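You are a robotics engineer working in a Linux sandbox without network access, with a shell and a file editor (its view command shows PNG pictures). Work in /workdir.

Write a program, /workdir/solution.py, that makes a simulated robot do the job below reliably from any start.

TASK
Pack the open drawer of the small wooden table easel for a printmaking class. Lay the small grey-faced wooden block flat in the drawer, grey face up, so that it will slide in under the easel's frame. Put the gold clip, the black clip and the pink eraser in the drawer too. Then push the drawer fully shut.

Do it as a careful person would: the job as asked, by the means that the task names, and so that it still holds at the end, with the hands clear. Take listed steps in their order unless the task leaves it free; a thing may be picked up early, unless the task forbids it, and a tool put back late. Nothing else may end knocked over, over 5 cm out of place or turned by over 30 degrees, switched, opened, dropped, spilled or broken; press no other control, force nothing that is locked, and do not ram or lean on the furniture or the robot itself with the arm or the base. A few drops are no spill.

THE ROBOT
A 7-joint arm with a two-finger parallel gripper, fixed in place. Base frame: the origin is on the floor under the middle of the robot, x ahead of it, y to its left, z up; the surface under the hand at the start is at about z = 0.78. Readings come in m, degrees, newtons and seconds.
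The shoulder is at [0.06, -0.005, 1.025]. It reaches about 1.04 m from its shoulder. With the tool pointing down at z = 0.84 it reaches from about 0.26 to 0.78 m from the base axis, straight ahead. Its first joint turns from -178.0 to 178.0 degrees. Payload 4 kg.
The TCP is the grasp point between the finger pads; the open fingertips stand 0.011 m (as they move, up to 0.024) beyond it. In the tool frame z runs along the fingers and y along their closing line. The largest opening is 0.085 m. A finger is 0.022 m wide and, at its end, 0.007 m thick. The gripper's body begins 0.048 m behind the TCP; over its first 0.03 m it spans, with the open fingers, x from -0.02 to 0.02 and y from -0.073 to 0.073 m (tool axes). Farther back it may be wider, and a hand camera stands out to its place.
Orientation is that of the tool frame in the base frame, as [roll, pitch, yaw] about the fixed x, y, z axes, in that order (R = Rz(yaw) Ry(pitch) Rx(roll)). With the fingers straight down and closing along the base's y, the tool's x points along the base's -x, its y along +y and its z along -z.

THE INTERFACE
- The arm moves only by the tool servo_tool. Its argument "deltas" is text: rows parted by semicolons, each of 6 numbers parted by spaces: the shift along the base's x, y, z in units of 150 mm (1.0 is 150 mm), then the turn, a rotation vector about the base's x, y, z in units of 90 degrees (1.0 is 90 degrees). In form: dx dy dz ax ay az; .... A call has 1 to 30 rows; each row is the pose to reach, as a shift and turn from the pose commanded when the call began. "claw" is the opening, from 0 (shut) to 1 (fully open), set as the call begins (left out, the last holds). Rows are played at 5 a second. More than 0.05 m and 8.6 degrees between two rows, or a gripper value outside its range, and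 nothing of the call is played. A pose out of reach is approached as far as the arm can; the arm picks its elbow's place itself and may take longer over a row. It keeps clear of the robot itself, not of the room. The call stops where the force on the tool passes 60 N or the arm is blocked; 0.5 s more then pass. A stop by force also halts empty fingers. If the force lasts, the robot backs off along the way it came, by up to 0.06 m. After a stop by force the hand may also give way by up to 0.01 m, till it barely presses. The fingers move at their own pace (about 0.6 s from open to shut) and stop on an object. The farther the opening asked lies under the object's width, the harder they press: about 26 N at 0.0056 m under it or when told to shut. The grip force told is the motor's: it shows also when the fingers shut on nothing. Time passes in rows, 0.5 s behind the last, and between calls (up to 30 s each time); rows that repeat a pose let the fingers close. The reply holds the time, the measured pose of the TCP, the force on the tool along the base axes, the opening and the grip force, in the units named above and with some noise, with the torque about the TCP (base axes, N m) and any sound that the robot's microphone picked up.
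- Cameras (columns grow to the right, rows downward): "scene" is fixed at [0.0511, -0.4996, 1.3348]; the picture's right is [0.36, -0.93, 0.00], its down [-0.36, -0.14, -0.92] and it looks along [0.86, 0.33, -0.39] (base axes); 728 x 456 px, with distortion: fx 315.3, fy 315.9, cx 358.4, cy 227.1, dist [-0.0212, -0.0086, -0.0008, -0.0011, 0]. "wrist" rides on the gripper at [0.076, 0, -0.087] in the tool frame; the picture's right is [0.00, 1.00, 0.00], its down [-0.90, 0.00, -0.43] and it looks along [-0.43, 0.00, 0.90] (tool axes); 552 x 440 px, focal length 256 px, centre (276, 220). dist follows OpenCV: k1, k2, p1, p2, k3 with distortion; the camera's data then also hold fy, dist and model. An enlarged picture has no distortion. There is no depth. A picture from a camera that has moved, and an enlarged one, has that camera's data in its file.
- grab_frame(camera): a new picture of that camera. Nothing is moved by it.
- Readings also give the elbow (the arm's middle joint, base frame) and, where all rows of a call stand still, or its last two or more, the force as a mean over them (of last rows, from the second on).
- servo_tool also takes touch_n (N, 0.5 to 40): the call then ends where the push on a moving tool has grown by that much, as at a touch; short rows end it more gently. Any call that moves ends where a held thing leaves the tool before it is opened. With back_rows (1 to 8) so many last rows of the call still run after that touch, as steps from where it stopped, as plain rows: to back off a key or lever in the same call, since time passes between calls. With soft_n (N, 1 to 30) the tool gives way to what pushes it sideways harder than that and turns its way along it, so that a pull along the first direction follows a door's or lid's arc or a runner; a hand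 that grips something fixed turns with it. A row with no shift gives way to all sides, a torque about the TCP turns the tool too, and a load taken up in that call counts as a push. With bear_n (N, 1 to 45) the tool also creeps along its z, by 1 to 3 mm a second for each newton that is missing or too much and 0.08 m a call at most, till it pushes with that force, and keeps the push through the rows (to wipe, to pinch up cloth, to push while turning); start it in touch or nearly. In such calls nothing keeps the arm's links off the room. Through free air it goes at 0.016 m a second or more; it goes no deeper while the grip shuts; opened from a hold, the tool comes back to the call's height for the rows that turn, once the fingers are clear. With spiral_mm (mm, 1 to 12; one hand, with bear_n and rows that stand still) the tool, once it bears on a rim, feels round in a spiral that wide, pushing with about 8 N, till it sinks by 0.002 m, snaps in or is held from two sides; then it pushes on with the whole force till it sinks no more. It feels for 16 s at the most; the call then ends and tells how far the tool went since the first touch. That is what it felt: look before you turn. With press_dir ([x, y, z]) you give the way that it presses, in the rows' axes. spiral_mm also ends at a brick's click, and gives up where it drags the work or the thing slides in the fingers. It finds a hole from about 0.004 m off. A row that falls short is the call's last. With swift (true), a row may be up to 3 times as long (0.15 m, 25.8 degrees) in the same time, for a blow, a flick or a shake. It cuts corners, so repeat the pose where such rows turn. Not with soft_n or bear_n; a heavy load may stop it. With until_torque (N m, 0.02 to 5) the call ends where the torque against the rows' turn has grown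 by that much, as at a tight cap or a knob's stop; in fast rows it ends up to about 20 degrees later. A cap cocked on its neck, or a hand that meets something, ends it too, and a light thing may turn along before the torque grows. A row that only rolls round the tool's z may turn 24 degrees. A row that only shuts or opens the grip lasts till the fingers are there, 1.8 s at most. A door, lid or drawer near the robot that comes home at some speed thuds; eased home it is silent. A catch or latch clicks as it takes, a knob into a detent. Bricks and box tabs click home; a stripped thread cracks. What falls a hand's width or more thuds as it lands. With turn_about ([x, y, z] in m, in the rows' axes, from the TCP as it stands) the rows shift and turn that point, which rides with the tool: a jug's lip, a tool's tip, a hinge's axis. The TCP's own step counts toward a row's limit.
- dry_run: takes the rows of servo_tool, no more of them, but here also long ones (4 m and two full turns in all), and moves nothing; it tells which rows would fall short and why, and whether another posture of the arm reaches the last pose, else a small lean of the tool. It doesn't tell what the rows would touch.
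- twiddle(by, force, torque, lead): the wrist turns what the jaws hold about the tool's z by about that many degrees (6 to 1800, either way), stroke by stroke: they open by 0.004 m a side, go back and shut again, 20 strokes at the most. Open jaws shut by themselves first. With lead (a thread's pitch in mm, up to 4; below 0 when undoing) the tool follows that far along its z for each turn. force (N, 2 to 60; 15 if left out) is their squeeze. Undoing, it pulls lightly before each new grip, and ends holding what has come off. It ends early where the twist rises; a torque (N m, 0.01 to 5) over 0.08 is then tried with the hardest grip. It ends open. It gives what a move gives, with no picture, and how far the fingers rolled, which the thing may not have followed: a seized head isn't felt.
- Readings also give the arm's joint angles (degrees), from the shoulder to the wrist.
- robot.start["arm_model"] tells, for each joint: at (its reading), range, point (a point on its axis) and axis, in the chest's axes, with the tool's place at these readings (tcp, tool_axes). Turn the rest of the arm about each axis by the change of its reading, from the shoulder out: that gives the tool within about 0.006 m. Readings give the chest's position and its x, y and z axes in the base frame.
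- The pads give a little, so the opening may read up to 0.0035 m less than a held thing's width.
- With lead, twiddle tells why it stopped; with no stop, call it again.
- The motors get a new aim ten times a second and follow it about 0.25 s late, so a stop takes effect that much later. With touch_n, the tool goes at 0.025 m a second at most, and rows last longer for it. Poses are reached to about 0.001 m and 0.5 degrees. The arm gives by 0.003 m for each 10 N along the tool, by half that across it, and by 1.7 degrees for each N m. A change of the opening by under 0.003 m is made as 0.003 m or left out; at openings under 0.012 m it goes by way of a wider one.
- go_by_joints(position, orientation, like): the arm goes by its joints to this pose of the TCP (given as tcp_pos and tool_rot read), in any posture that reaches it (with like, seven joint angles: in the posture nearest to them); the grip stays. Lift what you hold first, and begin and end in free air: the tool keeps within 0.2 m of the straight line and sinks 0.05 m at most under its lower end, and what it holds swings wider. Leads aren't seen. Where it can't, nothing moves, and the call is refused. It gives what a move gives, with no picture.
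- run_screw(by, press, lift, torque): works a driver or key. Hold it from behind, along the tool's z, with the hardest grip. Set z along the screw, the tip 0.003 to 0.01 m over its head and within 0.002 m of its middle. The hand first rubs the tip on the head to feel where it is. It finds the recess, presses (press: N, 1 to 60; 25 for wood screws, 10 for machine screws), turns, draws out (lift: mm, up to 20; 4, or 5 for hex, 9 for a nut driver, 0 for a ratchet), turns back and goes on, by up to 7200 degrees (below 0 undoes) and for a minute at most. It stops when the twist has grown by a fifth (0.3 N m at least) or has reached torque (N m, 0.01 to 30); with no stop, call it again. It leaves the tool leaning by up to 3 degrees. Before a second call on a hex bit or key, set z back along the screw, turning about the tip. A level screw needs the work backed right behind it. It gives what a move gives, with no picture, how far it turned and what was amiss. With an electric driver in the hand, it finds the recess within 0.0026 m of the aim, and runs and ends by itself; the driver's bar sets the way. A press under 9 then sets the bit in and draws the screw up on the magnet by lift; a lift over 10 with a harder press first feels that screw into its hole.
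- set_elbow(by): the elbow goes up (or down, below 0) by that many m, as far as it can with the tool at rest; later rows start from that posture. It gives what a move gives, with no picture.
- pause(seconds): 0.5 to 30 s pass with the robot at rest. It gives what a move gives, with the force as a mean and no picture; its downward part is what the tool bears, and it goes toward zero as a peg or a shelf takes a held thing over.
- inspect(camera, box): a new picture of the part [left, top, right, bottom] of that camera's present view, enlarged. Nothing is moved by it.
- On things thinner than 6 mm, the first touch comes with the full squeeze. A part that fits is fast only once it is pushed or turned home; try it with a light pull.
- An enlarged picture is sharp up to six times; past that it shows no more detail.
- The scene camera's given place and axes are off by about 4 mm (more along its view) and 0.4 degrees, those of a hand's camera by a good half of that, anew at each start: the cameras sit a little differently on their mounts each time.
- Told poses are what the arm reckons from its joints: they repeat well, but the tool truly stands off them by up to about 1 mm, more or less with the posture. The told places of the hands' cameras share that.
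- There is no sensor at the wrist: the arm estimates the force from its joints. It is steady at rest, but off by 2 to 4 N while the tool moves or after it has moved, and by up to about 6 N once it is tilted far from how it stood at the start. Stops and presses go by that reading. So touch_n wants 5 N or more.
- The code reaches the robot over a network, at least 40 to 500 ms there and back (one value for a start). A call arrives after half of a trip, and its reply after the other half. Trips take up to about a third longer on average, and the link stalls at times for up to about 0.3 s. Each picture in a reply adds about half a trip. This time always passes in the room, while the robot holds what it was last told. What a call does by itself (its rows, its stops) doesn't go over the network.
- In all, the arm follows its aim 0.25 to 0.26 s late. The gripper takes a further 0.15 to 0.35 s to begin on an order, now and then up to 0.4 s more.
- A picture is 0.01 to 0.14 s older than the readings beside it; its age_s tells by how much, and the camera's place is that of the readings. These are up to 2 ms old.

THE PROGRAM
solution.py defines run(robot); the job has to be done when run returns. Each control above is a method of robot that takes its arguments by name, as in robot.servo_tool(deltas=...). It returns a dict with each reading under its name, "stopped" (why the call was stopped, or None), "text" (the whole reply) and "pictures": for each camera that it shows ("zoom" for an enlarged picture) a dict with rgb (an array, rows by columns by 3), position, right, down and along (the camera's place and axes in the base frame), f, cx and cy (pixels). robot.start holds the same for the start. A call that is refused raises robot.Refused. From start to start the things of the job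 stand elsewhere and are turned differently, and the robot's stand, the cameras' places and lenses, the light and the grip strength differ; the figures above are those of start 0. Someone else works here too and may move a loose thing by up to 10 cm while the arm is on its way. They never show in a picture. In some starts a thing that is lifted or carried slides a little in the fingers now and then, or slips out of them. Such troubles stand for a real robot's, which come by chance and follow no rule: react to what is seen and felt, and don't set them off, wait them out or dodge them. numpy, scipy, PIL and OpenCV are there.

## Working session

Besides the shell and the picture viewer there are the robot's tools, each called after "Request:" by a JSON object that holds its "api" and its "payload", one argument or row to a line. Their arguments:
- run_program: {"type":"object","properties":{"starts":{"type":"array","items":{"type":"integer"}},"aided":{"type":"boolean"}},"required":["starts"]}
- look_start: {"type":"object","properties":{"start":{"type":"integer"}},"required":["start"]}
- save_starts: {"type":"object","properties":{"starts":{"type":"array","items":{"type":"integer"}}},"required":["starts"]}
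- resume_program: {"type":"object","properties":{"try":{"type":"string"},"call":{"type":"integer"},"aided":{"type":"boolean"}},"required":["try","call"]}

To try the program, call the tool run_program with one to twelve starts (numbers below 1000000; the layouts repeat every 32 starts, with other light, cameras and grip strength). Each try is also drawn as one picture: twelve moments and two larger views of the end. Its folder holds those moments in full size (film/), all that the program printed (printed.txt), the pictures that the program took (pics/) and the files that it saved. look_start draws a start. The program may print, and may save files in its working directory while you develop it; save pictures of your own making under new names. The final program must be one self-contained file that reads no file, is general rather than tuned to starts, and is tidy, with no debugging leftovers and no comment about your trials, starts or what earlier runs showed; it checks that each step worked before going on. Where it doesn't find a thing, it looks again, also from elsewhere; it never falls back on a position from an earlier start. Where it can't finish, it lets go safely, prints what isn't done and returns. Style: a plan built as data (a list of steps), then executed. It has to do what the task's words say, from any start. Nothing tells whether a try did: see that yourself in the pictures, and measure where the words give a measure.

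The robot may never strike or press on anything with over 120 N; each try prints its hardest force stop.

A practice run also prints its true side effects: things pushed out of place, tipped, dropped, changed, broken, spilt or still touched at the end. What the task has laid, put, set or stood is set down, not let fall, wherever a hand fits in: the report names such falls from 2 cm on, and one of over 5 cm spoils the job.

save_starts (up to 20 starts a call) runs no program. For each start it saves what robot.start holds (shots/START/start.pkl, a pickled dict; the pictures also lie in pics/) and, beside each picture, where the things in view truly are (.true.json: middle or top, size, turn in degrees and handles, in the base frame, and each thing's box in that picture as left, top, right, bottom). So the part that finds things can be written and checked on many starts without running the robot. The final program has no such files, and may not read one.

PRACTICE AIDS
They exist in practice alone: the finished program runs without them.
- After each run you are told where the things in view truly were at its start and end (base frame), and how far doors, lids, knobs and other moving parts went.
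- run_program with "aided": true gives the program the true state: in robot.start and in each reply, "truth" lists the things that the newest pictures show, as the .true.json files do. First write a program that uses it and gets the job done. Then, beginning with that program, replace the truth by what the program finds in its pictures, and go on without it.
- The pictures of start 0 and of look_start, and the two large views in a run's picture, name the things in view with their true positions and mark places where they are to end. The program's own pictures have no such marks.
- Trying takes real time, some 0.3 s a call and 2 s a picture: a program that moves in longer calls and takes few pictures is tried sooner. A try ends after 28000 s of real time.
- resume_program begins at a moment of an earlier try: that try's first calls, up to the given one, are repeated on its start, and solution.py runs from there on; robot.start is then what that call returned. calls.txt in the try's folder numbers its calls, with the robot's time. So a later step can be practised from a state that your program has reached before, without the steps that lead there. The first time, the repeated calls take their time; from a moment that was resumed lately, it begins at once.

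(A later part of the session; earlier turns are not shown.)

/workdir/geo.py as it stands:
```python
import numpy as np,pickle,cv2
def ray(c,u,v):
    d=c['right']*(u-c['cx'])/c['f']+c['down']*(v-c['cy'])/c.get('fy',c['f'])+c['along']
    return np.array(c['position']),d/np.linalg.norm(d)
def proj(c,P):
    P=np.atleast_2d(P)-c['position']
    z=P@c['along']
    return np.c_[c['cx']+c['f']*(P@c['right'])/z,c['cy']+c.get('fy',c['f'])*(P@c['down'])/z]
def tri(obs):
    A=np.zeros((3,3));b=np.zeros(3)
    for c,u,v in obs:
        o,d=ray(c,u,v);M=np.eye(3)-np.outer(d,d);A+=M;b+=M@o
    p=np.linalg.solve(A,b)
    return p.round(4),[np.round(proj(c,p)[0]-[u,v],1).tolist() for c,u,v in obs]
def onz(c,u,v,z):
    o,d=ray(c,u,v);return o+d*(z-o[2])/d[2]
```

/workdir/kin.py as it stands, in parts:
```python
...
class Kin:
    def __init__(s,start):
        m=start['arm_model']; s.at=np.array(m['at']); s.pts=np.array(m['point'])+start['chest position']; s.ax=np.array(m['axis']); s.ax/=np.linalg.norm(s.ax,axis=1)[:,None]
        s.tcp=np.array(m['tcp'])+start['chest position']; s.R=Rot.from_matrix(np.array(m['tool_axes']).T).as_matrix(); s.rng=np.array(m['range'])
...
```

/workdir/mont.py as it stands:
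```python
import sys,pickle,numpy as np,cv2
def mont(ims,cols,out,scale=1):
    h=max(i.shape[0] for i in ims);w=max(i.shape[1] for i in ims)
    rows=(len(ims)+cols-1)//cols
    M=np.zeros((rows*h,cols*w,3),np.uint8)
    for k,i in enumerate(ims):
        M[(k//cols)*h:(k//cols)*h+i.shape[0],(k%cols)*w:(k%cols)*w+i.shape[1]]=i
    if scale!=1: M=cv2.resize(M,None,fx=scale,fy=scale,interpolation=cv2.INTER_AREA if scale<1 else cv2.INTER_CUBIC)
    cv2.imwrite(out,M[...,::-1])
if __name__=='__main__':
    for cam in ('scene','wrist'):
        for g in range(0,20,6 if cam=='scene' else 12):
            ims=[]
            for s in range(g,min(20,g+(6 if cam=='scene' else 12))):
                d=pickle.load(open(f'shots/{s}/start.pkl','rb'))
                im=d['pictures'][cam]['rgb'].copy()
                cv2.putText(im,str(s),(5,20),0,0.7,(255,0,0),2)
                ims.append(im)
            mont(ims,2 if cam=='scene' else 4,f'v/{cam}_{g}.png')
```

View /workdir/v/a.png

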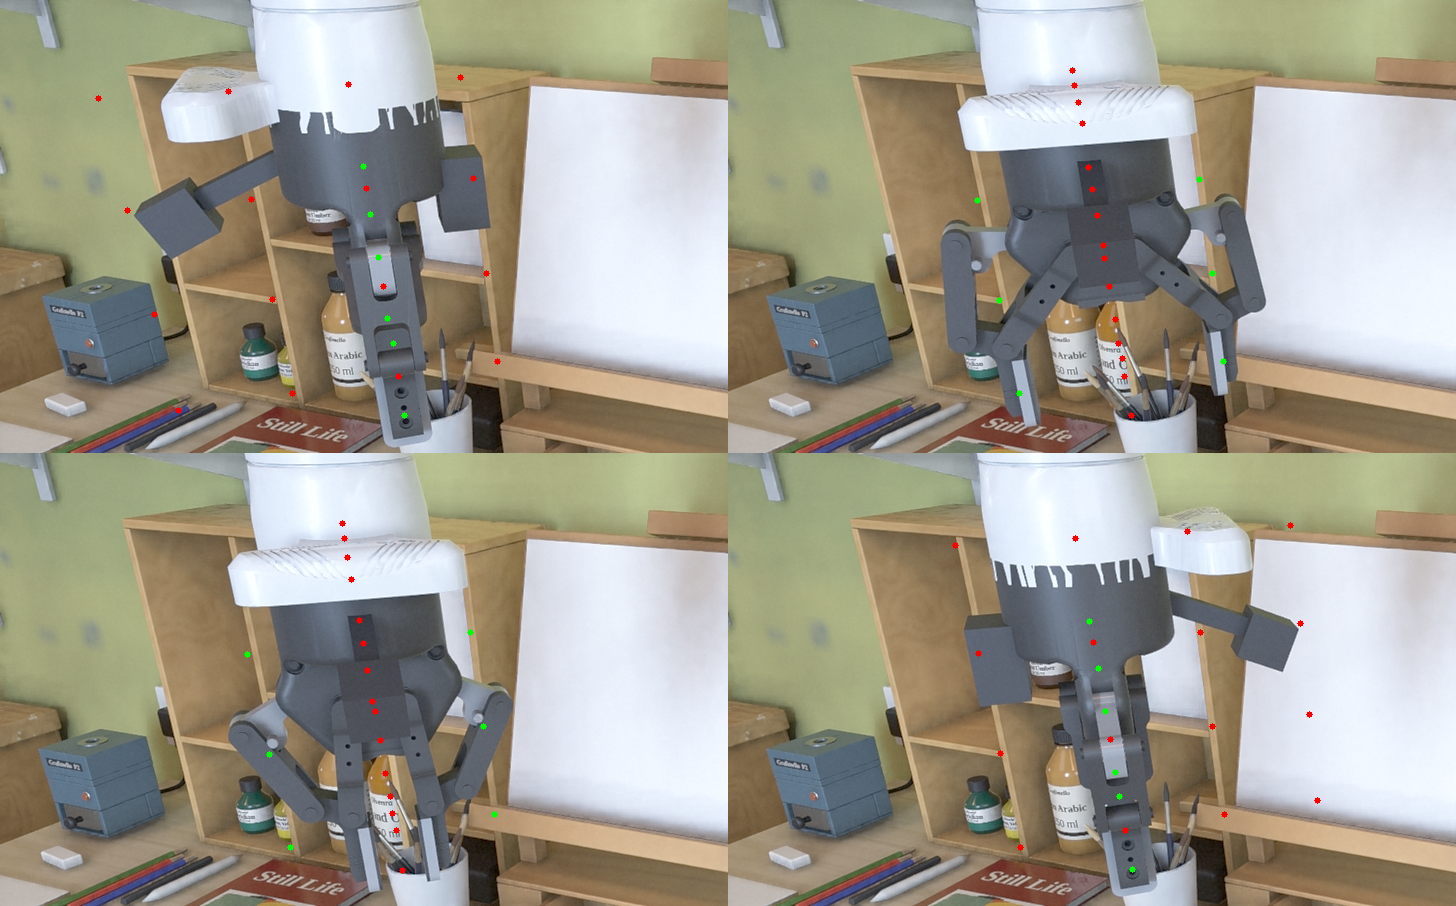

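Request:
{"api": "save_starts", "payload": {
  "starts": [32,33,34,35,36,37,38,39,40,41,42,43,44,45,46,47,48,49,50,51]
}}

```text
shots/32: start.pkl, pics/000_scene.true.json, pics/000_wrist.true.json
shots/33: start.pkl, pics/000_scene.true.json, pics/000_wrist.true.json
shots/34: start.pkl, pics/000_scene.true.json, pics/000_wrist.true.json
shots/35: start.pkl, pics/000_scene.true.json, pics/000_wrist.true.json
shots/36: start.pkl, pics/000_scene.true.json, pics/000_wrist.true.json
shots/37: start.pkl, pics/000_scene.true.json, pics/000_wrist.true.json
shots/38: start.pkl, pics/000_scene.true.json, pics/000_wrist.true.json
shots/39: start.pkl, pics/000_scene.true.json, pics/000_wrist.true.json
shots/40: start.pkl, pics/000_scene.true.json, pics/000_wrist.true.json
shots/41: start.pkl, pics/000_scene.true.json, pics/000_wrist.true.json
shots/42: start.pkl, pics/000_scene.true.json, pics/000_wrist.true.json
shots/43: start.pkl, pics/000_scene.true.json, pics/000_wrist.true.json
shots/44: start.pkl, pics/000_scene.true.json, pics/000_wrist.true.json
shots/45: start.pkl, pics/000_scene.true.json, pics/000_wrist.true.json
shots/46: start.pkl, pics/000_scene.true.json, pics/000_wrist.true.json
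shots/47: start.pkl, pics/000_scene.true.json, pics/000_wrist.true.json
shots/48: start.pkl, pics/000_scene.true.json, pics/000_wrist.true.json
shots/49: start.pkl, pics/000_scene.true.json, pics/000_wrist.true.json
shots/50: start.pkl, pics/000_scene.true.json, pics/000_wrist.true.json
shots/51: start.pkl, pics/000_scene.true.json, pics/000_wrist.true.json
```

Request:
{"api": "save_starts", "payload": {
  "starts": [64,66,67,71,72,73,74,75,76,81,82,83,98,99,104,105,107,108,113,114]
}}

```text
shots/64: start.pkl, pics/000_scene.true.json, pics/000_wrist.true.json
shots/66: start.pkl, pics/000_scene.true.json, pics/000_wrist.true.json
shots/67: start.pkl, pics/000_scene.true.json, pics/000_wrist.true.json
shots/71: start.pkl, pics/000_scene.true.json, pics/000_wrist.true.json
shots/72: start.pkl, pics/000_scene.true.json, pics/000_wrist.true.json
shots/73: start.pkl, pics/000_scene.true.json, pics/000_wrist.true.json
shots/74: start.pkl, pics/000_scene.true.json, pics/000_wrist.true.json
shots/75: start.pkl, pics/000_scene.true.json, pics/000_wrist.true.json
shots/76: start.pkl, pics/000_scene.true.json, pics/000_wrist.true.json
shots/81: start.pkl, pics/000_scene.true.json, pics/000_wrist.true.json
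shots/82: start.pkl, pics/000_scene.true.json, pics/000_wrist.true.json
shots/83: start.pkl, pics/000_scene.true.json, pics/000_wrist.true.json
shots/98: start.pkl, pics/000_scene.true.json, pics/000_wrist.true.json
shots/99: start.pkl, pics/000_scene.true.json, pics/000_wrist.true.json
shots/104: start.pkl, pics/000_scene.true.json, pics/000_wrist.true.json
shots/105: start.pkl, pics/000_scene.true.json, pics/000_wrist.true.json
shots/107: start.pkl, pics/000_scene.true.json, pics/000_wrist.true.json
shots/108: start.pkl, pics/000_scene.true.json, pics/000_wrist.true.json
shots/113: start.pkl, pics/000_scene.true.json, pics/000_wrist.true.json
shots/114: start.pkl, pics/000_scene.true.json, pics/000_wrist.true.json
```

```bash
cd /workdir; cat > col.py <<'E'
import pickle,json,glob,os,numpy as np,cv2
from geo import *
from mont import mont
rows={'block':[],'gold':[],'black':[],'eraser':[]}
for s in sorted(int(os.path.basename(p)) for p in glob.glob('shots/*')):
    d=pickle.load(open(f'shots/{s}/start.pkl','rb'));c=d['pictures']['wrist']
    t=json.load(open(f'shots/{s}/pics/000_wrist.true.json'))['things']
    clips=[o for o in t if o['name']=='drawing board clip']
    for o in t:
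        k={'lino block':'block','eraser':'eraser'}.get(o['name'])
        if o['name']=='drawing board clip': k='gold' if (o is clips[0] and len(clips)==2) else 'black'
        if not k: continue
        u,v=proj(c,o['centre'])[0]
        if not(25<u<527 and 20<v<255): continue
        im=cv2.getRectSubPix(c['rgb'],(60,60) if k!='block' else (100,100),(float(u),float(v)))
        im=cv2.resize(im,(120,120),interpolation=cv2.INTER_CUBIC); cv2.putText(im,str(s),(2,12),0,0.4,(0,0,255),1)
        rows[k].append(im)
print({k:len(v) for k,v in rows.items()})
mont(rows['gold']+rows['black'][:34]+rows['eraser'][:24]+rows['block'][:36],14,'v/a.png')
E
python3 col.py
```

```text
{'block': 40, 'gold': 19, 'black': 33, 'eraser': 38}
```

View /workdir/v/a.png

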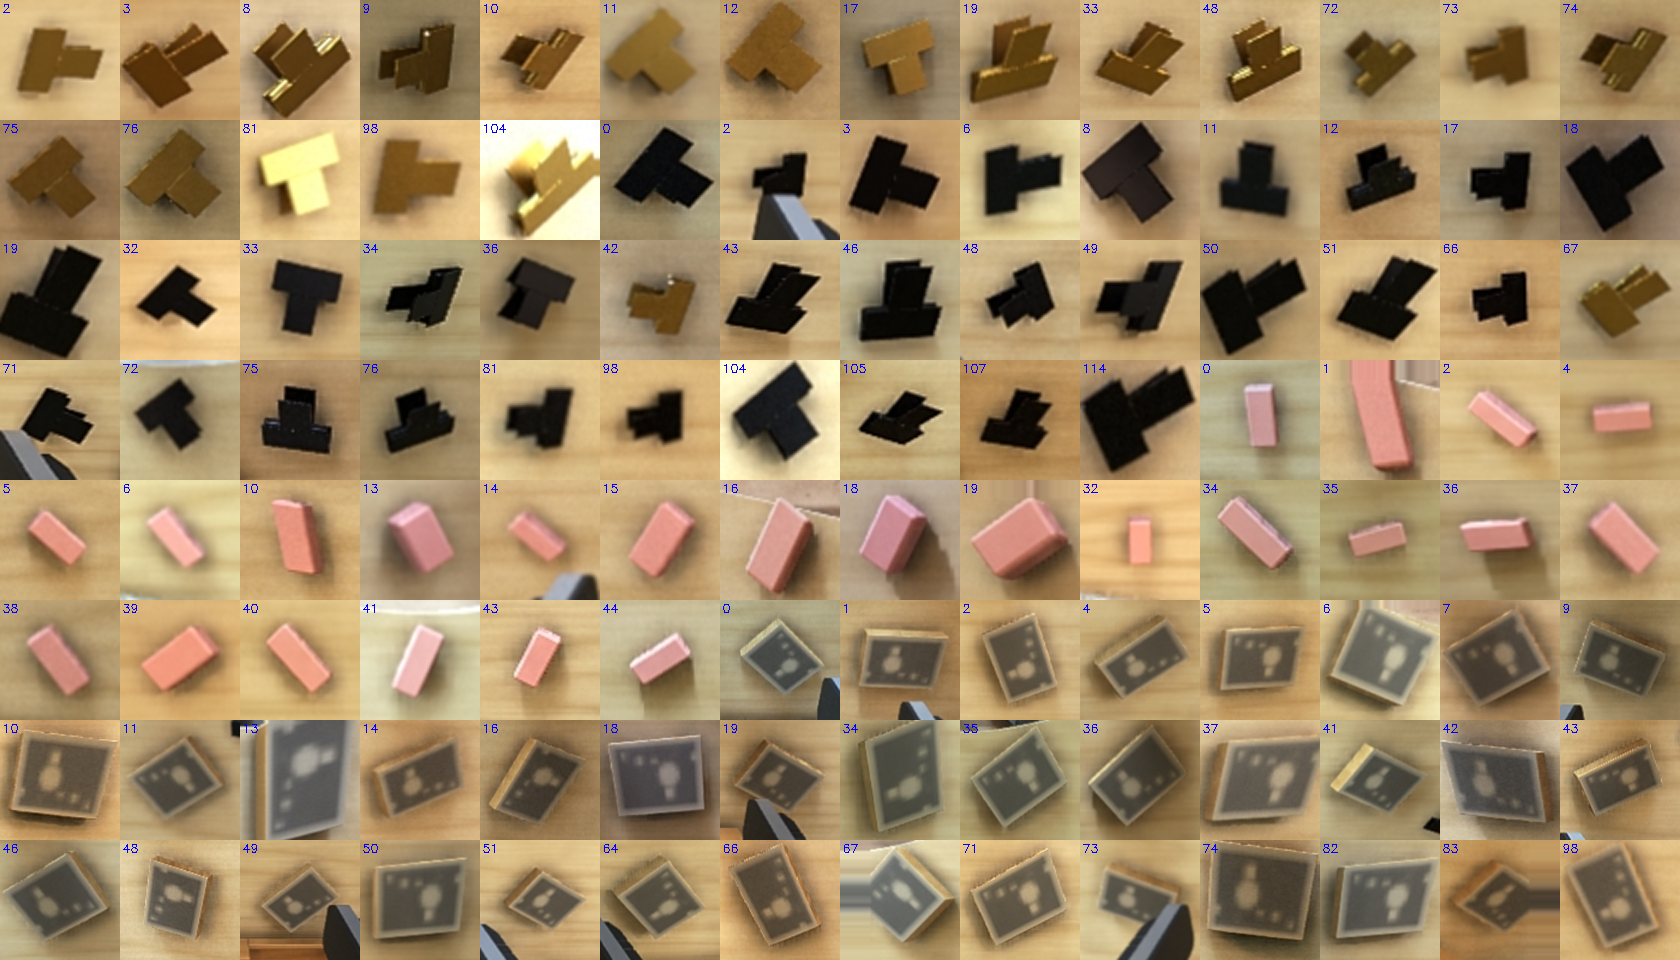

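```bash
cd /workdir; mkdir -p src; cat > src/a_head.py <<'E'
"""Pack the table easel's drawer (block, gold clip, black clip, eraser) and push it shut.

Things are found with the hand camera: colour proposes places, and the edges of a small 3-D
model, fitted to the picture, give the pose. Poses are 4x4 matrices, lengths are in metres.
The drawer's frame has its origin on the table under the middle of the drawer's front,
x into the drawer, y to the left and z up.
"""
from dataclasses import dataclass
from itertools import product

import cv2
import numpy as np
from scipy.spatial.transform import Rotation

TABLE_Z = 0.78


# ---------------------------------------------------------------- poses

def pose(x=0.0, y=0.0, z=0.0, roll=0.0, pitch=0.0, yaw=0.0):
    return poses(np.array([[x, y, z, roll, pitch, yaw]], float))[0]


def poses(rows):
    """Matrices for rows of x, y, z, roll, pitch, yaw (degrees)."""
    out = np.tile(np.eye(4), (len(rows), 1, 1))
    out[:, :3, :3] = Rotation.from_euler("xyz", rows[:, 3:], degrees=True).as_matrix()
    out[:, :3, 3] = rows[:, :3]
    return out


def inverse(frame):
    return np.linalg.inv(frame)


def apply(frame, points):
    return np.asarray(points, float) @ frame[:3, :3].T + frame[:3, 3]


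def heading(frame):
    return np.degrees(np.arctan2(frame[1, 0], frame[0, 0]))


def slope(frame):
    """How far the frame's z axis is off the vertical, in degrees."""
    return np.degrees(np.arccos(np.clip(frame[2, 2], -1, 1)))


def wrap(angle):
    return (angle + 180.0) % 360.0 - 180.0

E
cat > src/b_models.py <<'E'

# ---------------------------------------------------------------- models

class Shape:
    """A rigid thing made of boxes, with points sampled along their edges."""

    def __init__(self, boxes, spacing):
        self.boxes = boxes
        points, tangents = [], []
        for frame, half in boxes:
            for axis, signs in product(range(3), product((-1, 1), repeat=2)):
                count = int(round(2 * half[axis] / spacing))
                edge = np.tile(np.insert(signs, axis, 0) * half, (count, 1))
                edge[:, axis] = ((np.arange(count) + 0.5) * 2 / max(count, 1) - 1) * half[axis]
                points.append(apply(frame, edge))
                tangents.append(np.tile(frame[:3, axis], (count, 1)))
        self.points, self.tangents = np.vstack(points), np.vstack(tangents)
        signs = np.array(list(product((-1, 1), repeat=3)))
        self.corners = [apply(frame, signs * half) for frame, half in boxes]

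    def hides(self, points, eye):
        """Which points lie behind or inside the boxes, as seen from the eye."""
        hidden = np.zeros(len(points), bool)
        for frame, half in self.boxes:
            start = apply(inverse(frame), points)
            way = apply(inverse(frame), eye) - start + 1e-9
            core = half - 0.0002
            near, far = np.sort([(-core - start) / way, (core - start) / way], axis=0)
            hidden |= np.maximum(near.max(1), 0) < np.minimum(far.min(1), 1)
        return hidden


def box(xs, ys, zs, frame=np.eye(4)):
    spans = np.array([xs, ys, zs], float)
    return frame @ pose(*spans.mean(1)), np.abs(spans[:, 1] - spans[:, 0]) / 2


def both_sides(xs, ys, zs):
    return [box(xs, ys, zs), box(xs, (-ys[0], -ys[1]), zs)]


def tip_reach(opening):
    """How far the fingertips stand beyond the TCP; the fingers swing forward as they shut."""
    return np.sqrt(0.0575 ** 2 - (opening / 2 - 0.0057) ** 2) - 0.033


def hand_shape(opening):
    """The parts of the hand that the hand camera sees, a little oversize, in the tool frame."""
    gap, tip = opening / 2, tip_reach(opening)
    return Shape(both_sides((-0.013, 0.013), (gap - 0.002, gap + 0.013), (tip - 0.045, tip + 0.002))
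                 + both_sides((-0.021, 0.021), (gap - 0.005, gap + 0.04), (-0.06, tip - 0.035))
                 + both_sides((-0.021, 0.021), (gap * 0.65 - 0.005, 0.08), (-0.07, -0.043))
                 + [box((-0.03, 0.021), (-0.05, 0.05), (-0.075, -0.059))], 1.0)


PADS = Shape(both_sides((-0.011, 0.011), (0.0427, 0.0492), (-0.0265, 0.011)), 0.0015)

# Loose things have their origin under their middle. A clip's jaws point along its x.
BLOCK = Shape([box((-0.05, 0.05), (-0.0375, 0.0375), (0, 0.019))], 0.004)
ERASER = Shape([box((-0.025, 0.025), (-0.011, 0.011), (0, 0.0125))], 0.002)
UPPER_PLATE = pose(x=0.026, z=0.0022, pitch=21.0)
CLIP = Shape([box((0.003, 0.026), (-0.026, 0.026), (0, 0.0014)),
              box((-0.026, 0.003), (-0.0118, 0.0118), (0, 0.0014)),
              box((-0.023, 0), (-0.026, 0.026), (-0.0007, 0.0007), UPPER_PLATE),
              box((-0.052, -0.023), (-0.0118, 0.0118), (-0.0007, 0.0007), UPPER_PLATE)], 0.0025)

# The drawer's front is a low lip between two tall cheeks.
FRONT_THICK, NOTCH_HALF, INNER_HALF, INNER_BACK = 0.009, 0.075, 0.117, 0.171
FLOOR_H, LIP_H, WALL_H, CHEEK_H, ROOF_H = 0.011, 0.023, 0.049, 0.055, 0.059
FRONT_BOXES = (both_sides((0, FRONT_THICK), (NOTCH_HALF, 0.125), (0.007, CHEEK_H))
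               + [box((0, FRONT_THICK), (-NOTCH_HALF, NOTCH_HALF), (0.007, LIP_H))])
DRAWER_FRONT = Shape(FRONT_BOXES, 0.005)
DRAWER = Shape(FRONT_BOXES
               + both_sides((FRONT_THICK, 0.11), (INNER_HALF, 0.123), (0.007, WALL_H)), 0.007)
# The case that the drawer slides into has its origin where the shut drawer's origin is.
CASE = Shape([box((FRONT_THICK, 0.06), (-0.18, 0.18), (ROOF_H, 0.065))]
             + both_sides((FRONT_THICK, 0.06), (0.125, 0.18), (0.007, ROOF_H)), 0.007)

E
cat > src/c_view.py <<'E'

# ---------------------------------------------------------------- seeing

class View:
    """One picture of the hand camera, with the tool's pose and opening at that time."""

    def __init__(self, picture, tool, opening, mount_error=np.zeros(3)):
        self.rgb = np.ascontiguousarray(picture["rgb"][..., :3])
        self.tool = tool
        self.eye = np.array(picture["position"]) + tool[:3, :3] @ mount_error
        self.axes = np.array([picture["right"], picture["down"], picture["along"]])
        self.focal = picture["f"]
        self.centre = np.array([picture["cx"], picture["cy"]]) - 0.5
        self.lab = cv2.cvtColor(self.rgb.astype(np.float32) / 255, cv2.COLOR_RGB2Lab)
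        self.clear = np.ones(self.rgb.shape[:2], np.float32)
        if opening is not None:
            self.clear[self.outline(hand_shape(opening), tool)] = 0
        self.tensors = {}

    def project(self, points):
        local = (points - self.eye) @ self.axes.T
        return self.centre + self.focal * local[..., :2] / np.maximum(local[..., 2:], 0.005)

    def outline(self, shape, frame):
        """The pixels that the shape covers at this pose."""
        mask = np.zeros(self.rgb.shape[:2], np.uint8)
        for corners in shape.corners:
            pixels = np.round(self.project(apply(frame, corners))).astype(np.int32)
            cv2.fillConvexPoly(mask, cv2.convexHull(pixels), 1)
        return mask > 0

    @staticmethod
    def sample(image, pixels):
        pixels = pixels.astype(np.float32)
        return cv2.remap(image, pixels[..., 0], pixels[..., 1], cv2.INTER_LINEAR)

    def tensor(self, blur):
        """Products of the colour gradients (xx, xy, yy), scaled to the height of a step."""
        blur = float(np.clip(2 ** round(np.log2(blur)), 1, 8))
        if blur not in self.tensors:
            smooth = cv2.GaussianBlur(self.lab * np.float32([1, 1.5, 1.5]), (0, 0), blur)
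            gy, gx = (np.gradient(smooth, axis=axis) * 2.5 * blur for axis in (0, 1))
            products = np.dstack([(gx * gx).sum(2), (gx * gy).sum(2), (gy * gy).sum(2)])
            self.tensors[blur] = (products * self.clear[..., None]).astype(np.float32)
        return self.tensors[blur]

    def edges_in_sight(self, shape, frame, screens=()):
        """The shape's edge points and tangents that nothing hides, and their share in view."""
        eye = apply(inverse(frame), self.eye)
        facing = ~shape.hides(shape.points, eye)
        world = apply(frame, shape.points)
        seen = facing & (self.sample(self.clear, self.project(world)[None])[0] > 0.99)
        for screen, at in screens:
            seen &= ~screen.hides(apply(inverse(at), world), apply(inverse(at), self.eye))
        return shape.points[seen], shape.tangents[seen], seen.sum() / max(facing.sum(), 1)

    def edge_scores(self, points, tangents, frames, blur):
        """For each pose, how well picture edges run along the model's edges (0 to 1)."""
        turns = frames[:, :3, :3].transpose(0, 2, 1)
        world = points @ turns + frames[:, None, :3, 3]
        pixels = self.project(world)
        along = self.project(world + 0.001 * tangents @ turns) - pixels
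        tx, ty = np.moveaxis(along / (np.linalg.norm(along, axis=2, keepdims=True) + 1e-9), 2, 0)
        xx, xy, yy = np.moveaxis(self.sample(self.tensor(blur), pixels), 2, 0)
        across = np.maximum(xx * ty * ty - 2 * xy * tx * ty + yy * tx * tx, 0)
        step = np.maximum(np.sqrt(across) - 2 * np.sqrt(np.maximum(xx + yy - across, 0)), 0)
        return (step / (step + 10)).mean(1)

    def fit(self, shape, frame, spans, about=np.eye(4), screens=(), step=0.002):
        """Search round a pose, coarse to fine, for the best match of edges.

        spans gives the search range for x, y, z, roll, pitch and yaw in the frame `about`,
        which rides with the shape. Returns the pose, its score and the share in view.
        """
        spans = np.array(spans, float)
        radius = np.sqrt(shape.points.var(0).sum())
        unit = np.repeat([1, np.degrees(1 / radius)], 3)
        pixels_per_m = self.focal / np.linalg.norm(apply(frame, shape.points.mean(0)) - self.eye)
        counts = np.ceil(spans / (step * unit))
        while True:
            points, tangents, share = self.edges_in_sight(shape, frame, screens)
            if len(points) < 12:
                return frame, 0.0, 0.0
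            grid = product(*(np.arange(-n, n + 1) for n in counts))
            frames = frame @ about @ poses(np.array(list(grid)) * step * unit) @ inverse(about)
            scores = self.edge_scores(points, tangents, frames, 0.6 * step * pixels_per_m)
            frame = frames[scores.argmax()]
            if step < 0.0003:
                return frame, float(scores.max()), share
            step /= 2
            counts = (spans > 0) * (2 if (spans > 0).sum() < 5 else 1)

E
cat > dev.py <<'E'
import pickle,json,glob,os,sys
for f in sorted(glob.glob('/workdir/src/*.py')): exec(compile(open(f).read(),f,'exec'))
from mont import mont
CAM_IN_TOOL=np.array([[0,1,0],[-0.9027,0,-0.4304],[-0.4304,0,0.9027]])
def tool_of(c):
    ax=np.array([c['right'],c['down'],c['along']]);R=Rotation.from_matrix(ax.T@CAM_IN_TOOL).as_matrix()
    T=np.eye(4);T[:3,:3]=R;T[:3,3]=np.array(c['position'])-R@[0.0765,0,-0.0866];return T
def load(path):
    c=json.load(open(path.replace('.png','.json')));c['rgb']=cv2.imread(path)[...,::-1].copy();return c
def draw(v,items,scale=2,mask=False):
    im=cv2.resize(v.rgb,None,fx=scale,fy=scale,interpolation=cv2.INTER_CUBIC)
    if mask:
        cs,_=cv2.findContours(cv2.resize((v.clear<.5).astype(np.uint8),None,fx=scale,fy=scale),cv2.RETR_LIST,cv2.CHAIN_APPROX_NONE);cv2.drawContours(im,cs,-1,(255,0,255),1)
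    for k,(sh,T) in enumerate(items):
        p,_,_=v.edges_in_sight(sh,T)
        for u in (v.project(apply(T,p))+.5)*scale-.5: cv2.circle(im,(int(u[0]*8),int(u[1]*8)),8,[(0,255,0),(0,0,255),(255,0,0),(0,255,255)][k%4],-1,cv2.LINE_AA,3)
    return im
def starts(): return sorted(int(os.path.basename(p)) for p in glob.glob('/workdir/shots/*'))
np.set_printoptions(precision=4,suppress=True,linewidth=160)
E
cat > t1.py <<'E'
from dev import *
E=[];ims=[]
for s in starts():
    d=pickle.load(open(f'shots/{s}/start.pkl','rb'));c=d['pictures']['wrist']
    T=pose(*d['tcp_pos'],*d['tool_rot'])
    if s==0: print(apply(inverse(T),c['position']),np.array([c['right'],c['down'],c['along']])@T[:3,:3])
    v=View(c,T,None)
    F,sc,sh=v.fit(PADS,T,[.005,.005,.005,0,0,0],step=0.001)
    e=(inverse(T)@F)[:3,3]*1000;E.append(np.r_[e,sc])
    if s<4: ims.append(draw(v,[(PADS,F)],3)[700:1150,350:1300])
E=np.array(E);print(E[:12].round(2));print(E.mean(0),E.std(0),E.min(0),E.max(0))
mont(ims,2,'v/a.png')
E
python3 t1.py
```

```text
[ 0.077  -0.0003 -0.0865] [[-0.0006  1.     -0.0009]
 [-0.9027 -0.0009 -0.4304]
 [-0.4304  0.0006  0.9027]]
[[ 2.25  1.25  0.25  0.45]
 [-0.25  1.5   1.    0.43]
 [-1.75  2.    3.25  0.46]
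 [-2.25 -0.25  1.5   0.44]
 [-1.5   4.    3.25  0.47]
 [ 3.5  -0.75 -0.5   0.41]
 [ 1.75 -0.5  -2.    0.46]
 [ 0.75 -0.5  -4.    0.45]
 [-1.75 -1.    1.    0.49]
 [-2.75  1.5   4.25  0.45]
 [ 2.    1.5   1.25  0.41]
 [ 0.5  -1.5   1.75  0.4 ]]
[0.025  0.0375 0.7333 0.4398] [1.8284 1.5704 2.4651 0.0349] [-4.     -3.75   -4.5     0.3496] [4.25   4.     6.5    0.5219]
```

View /workdir/v/a.png

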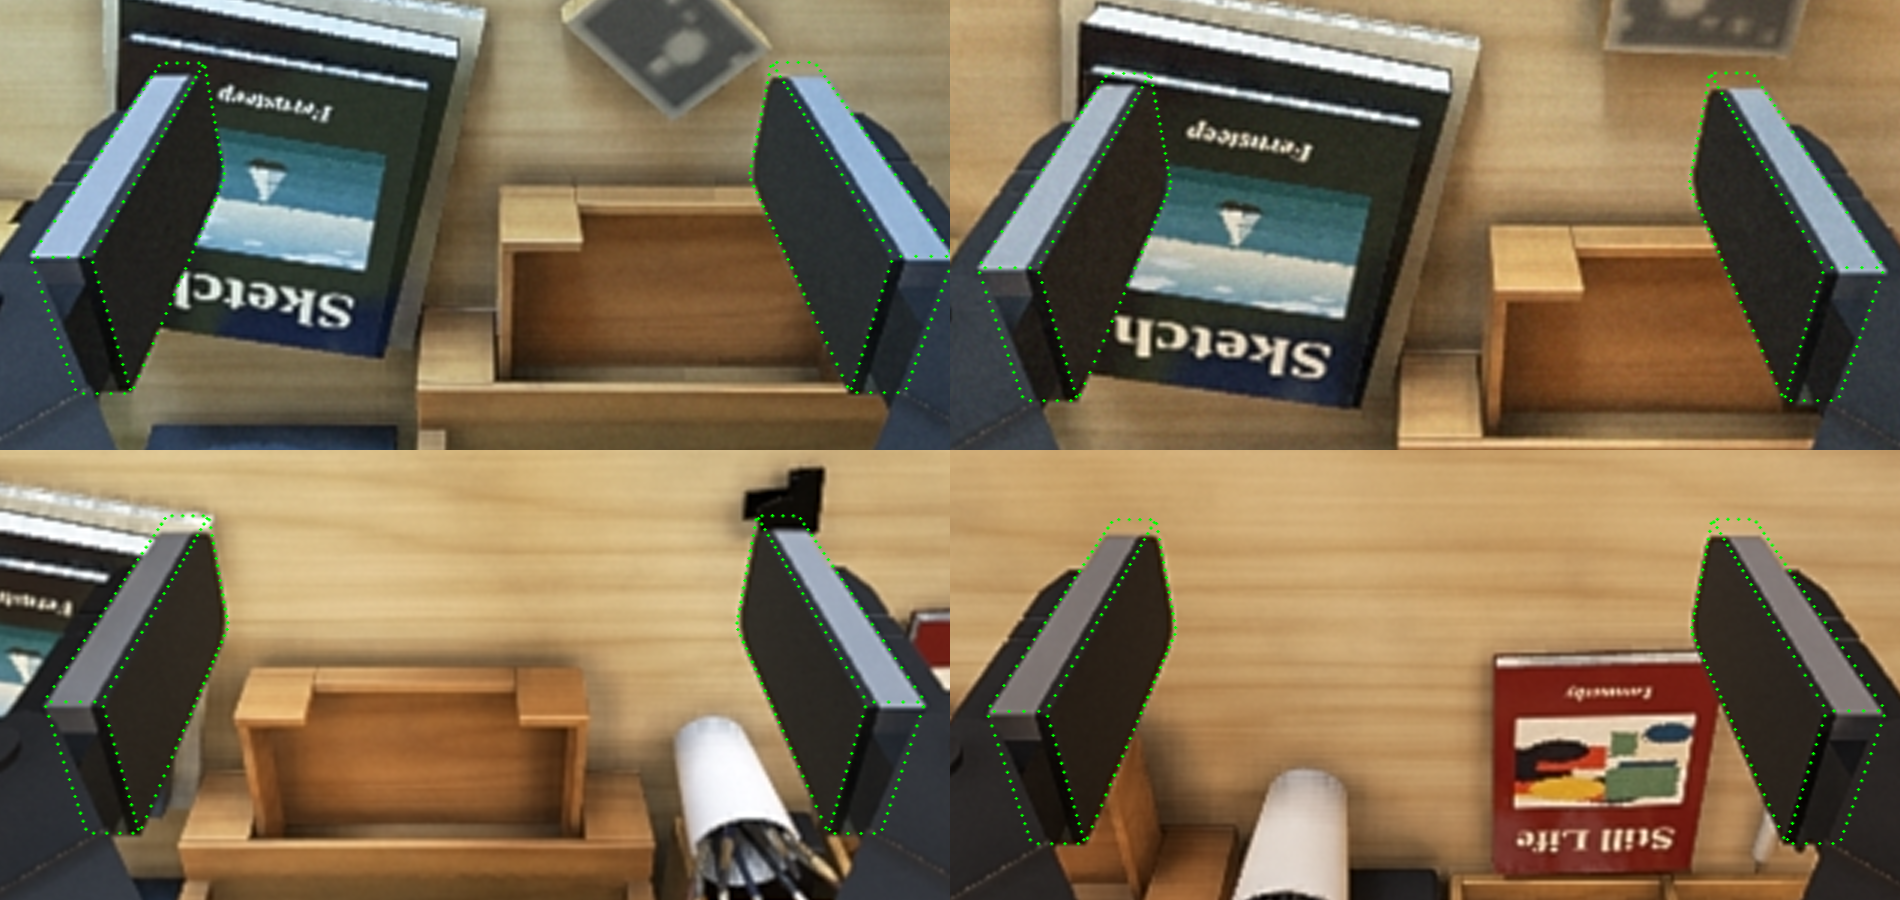

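```bash
cd /workdir; cat > t1.py <<'E'
from dev import *
D=[]
for s in starts():
    d=pickle.load(open(f'shots/{s}/start.pkl','rb'));c=d['pictures']['wrist']
    T=pose(*d['tcp_pos'],*d['tool_rot']);D.append((s,c,T,View(c,T,None)))
def ev(y1,y2,z0,z1,yi,n=20):
    P=Shape(both_sides((0.009, 0.011), (y1,y2), (z0,z1))+both_sides((-0.011,-0.0105),(yi,yi+0.0005),(z0,z1)), 0.0015)
    E=[]
    for s,c,T,v in D[:n]:
        F,sc,sh=v.fit(P,T,[.005,.005,.006,0,0,0],step=0.002)
        E.append(np.r_[(inverse(T)@F)[:3,3]*1000,sc])
    return np.array(E)
def ev1(y1,y2,z0,z1,n=20):
    P=Shape(both_sides((-0.011, 0.011), (y1,y2), (z0,z1)), 0.0015)
    E=[]
    for s,c,T,v in D[:n]:
        F,sc,sh=v.fit(P,T,[.005,.005,.006,0,0,0],step=0.002)
        E.append(np.r_[(inverse(T)@F)[:3,3]*1000,sc])
    return np.array(E)
for a in [(0.0427,0.0492,-0.0265,0.011),(0.0427,0.0492,-0.0265,0.008),(0.0432,0.0492,-0.0265,0.008),(0.0437,0.0497,-0.0265,0.008),(0.0437,0.0492,-0.0265,0.007),(0.0437,0.0492,-0.0255,0.008),(0.0432,0.0492,-0.0265,0.007),(0.0432,0.0487,-0.0265,0.008)]:
    E=ev1(*a,n=60);print(a,E.mean(0),E.std(0))
s,c,T,v=D[3]
im=cv2.resize((255*(v.rgb[250:375,340:450]/255.)**.6).astype(np.uint8),None,fx=7,fy=7,interpolation=cv2.INTER_CUBIC)
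mont([im],1,'v/a.png')
E
python3 t1.py
```

```text
(0.0427, 0.0492, -0.0265, 0.011) [0.0875 0.075  0.6458 0.4406] [1.8313 1.5601 2.5886 0.0339]
(0.0427, 0.0492, -0.0265, 0.008) [-0.0458  0.0667  0.9042  0.4499] [1.8448 1.5598 2.6197 0.0328]
(0.0432, 0.0492, -0.0265, 0.008) [-0.2333  0.0583  1.3583  0.4507] [1.8545 1.5801 2.7467 0.0307]
(0.0437, 0.0497, -0.0265, 0.008) [-0.9875  0.0625  2.0875  0.4415] [1.8694 1.5881 2.7864 0.0298]
(0.0437, 0.0492, -0.0265, 0.007) [-0.5208  0.0083  1.7625  0.4229] [1.8576 1.5883 2.9373 0.0242]
(0.0437, 0.0492, -0.0255, 0.008) [-0.5208  0.0083  0.7625  0.4229] [1.8576 1.5883 2.9373 0.0242]
(0.0432, 0.0492, -0.0265, 0.007) [-0.15    0.0625  1.3792  0.4368] [1.8468 1.5999 2.7975 0.0274]
(0.0432, 0.0487, -0.0265, 0.008) [0.1625 0.0292 1.1292 0.4444] [1.813  1.5799 2.8396 0.0279]
```

```bash
cd /workdir; sed -i 's/(0.0427, 0.0492), (-0.0265, 0.011)), 0.0015)/(0.0427, 0.0492), (-0.0258, 0.0085)), 0.0015)/' src/b_models.py
cat > t2.py <<'E'
from dev import *
S=pickle.load(open('runs/003_start0/shots.pkl','rb'))
d=pickle.load(open('shots/0/start.pkl','rb'));T=pose(*d['tcp_pos'],*d['tool_rot'])
F,sc,_=View(d['pictures']['wrist'],T,None).fit(PADS,T,[.005,.005,.006,0,0,0]);err=-(inverse(T)@F)[:3,3];print(err)
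V=[View(c,tool_of(c),0.0853,err) for c in S[:12]]
D0=pose(0.715,-0.015,0.78);C0=pose(0.825,-0.015,0.78)
for v in V[:8]:
    F,sc,sh=v.fit(DRAWER,D0,[.01,.01,0,0,0,2]);G,sc2,sh2=v.fit(CASE,C0,[.01,.0,0,0,0,0],screens=[(DRAWER,F)])
    print(F[:3,3],round(heading(F),2),round(sc,2),round(sh,2),G[:3,3],round(sc2,2))
for v in V[8:]:
    F,sc,sh=v.fit(CLIP,pose(0.441,0.139,0.78,yaw=-120),[.01,.01,0,0,0,10]);print(F[:3,3],round(heading(F),2),round(sc,2),sh)
for v in (V[0],V[1],V[5],V[6]):
    F,sc,sh=v.fit(BLOCK,pose(0.593,-0.043,0.78,yaw=-135),[.01,.01,0,0,0,10]);print(F[:3,3],round(heading(F),2),round(sc,2),sh)
LEDGE=Shape([box((0.10,0.14),(-0.19,0.19),(0.125,0.145))],0.007)
mont([draw(V[k],[(DRAWER,D0),(CASE,C0),(LEDGE,D0)],mask=True) for k in (0,2,6,7)],2,'v/a.png',0.9)
E
python3 t2.py
```

```text
[-0.0023 -0.0013  0.0002]
[ 0.7165 -0.014   0.78  ] -0.26 0.45 0.8 [ 0.832 -0.015  0.78 ] 0.39
[ 0.717  -0.0145  0.78  ] 0.0 0.52 0.69 [ 0.8332 -0.015   0.78  ] 0.47
[ 0.7165 -0.0163  0.78  ] 0.13 0.46 0.85 [ 0.831 -0.015  0.78 ] 0.46
[ 0.7175 -0.0148  0.78  ] 0.0 0.56 0.59 [ 0.8137 -0.015   0.78  ] 0.65
[ 0.7175 -0.0148  0.78  ] 0.0 0.51 0.87 [ 0.8385 -0.015   0.78  ] 0.5
[ 0.717  -0.0147  0.78  ] 0.0 0.52 0.67 [ 0.8317 -0.015   0.78  ] 0.37
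[ 0.715  -0.0135  0.78  ] 0.13 0.43 0.76 [ 0.8295 -0.015   0.78  ] 0.31
[ 0.716  -0.0138  0.78  ] 0.13 0.42 1.0 [ 0.831 -0.015  0.78 ] 0.31
[0.4412 0.1398 0.78  ] -120.0 0.48 1.0
[0.4411 0.1387 0.78  ] -119.4 0.39 1.0
[0.4401 0.1404 0.78  ] -120.0 0.6 1.0
[0.4413 0.1391 0.78  ] -120.0 0.48 1.0
[ 0.5928 -0.0428  0.78  ] -134.73 0.49 1.0
[ 0.593  -0.0423  0.78  ] -134.46 0.57 0.6555555555555556
[ 0.5937 -0.0437  0.78  ] -133.91 0.44 0.9251700680272109
[ 0.5921 -0.0414  0.78  ] -134.73 0.47 0.9319727891156463
```

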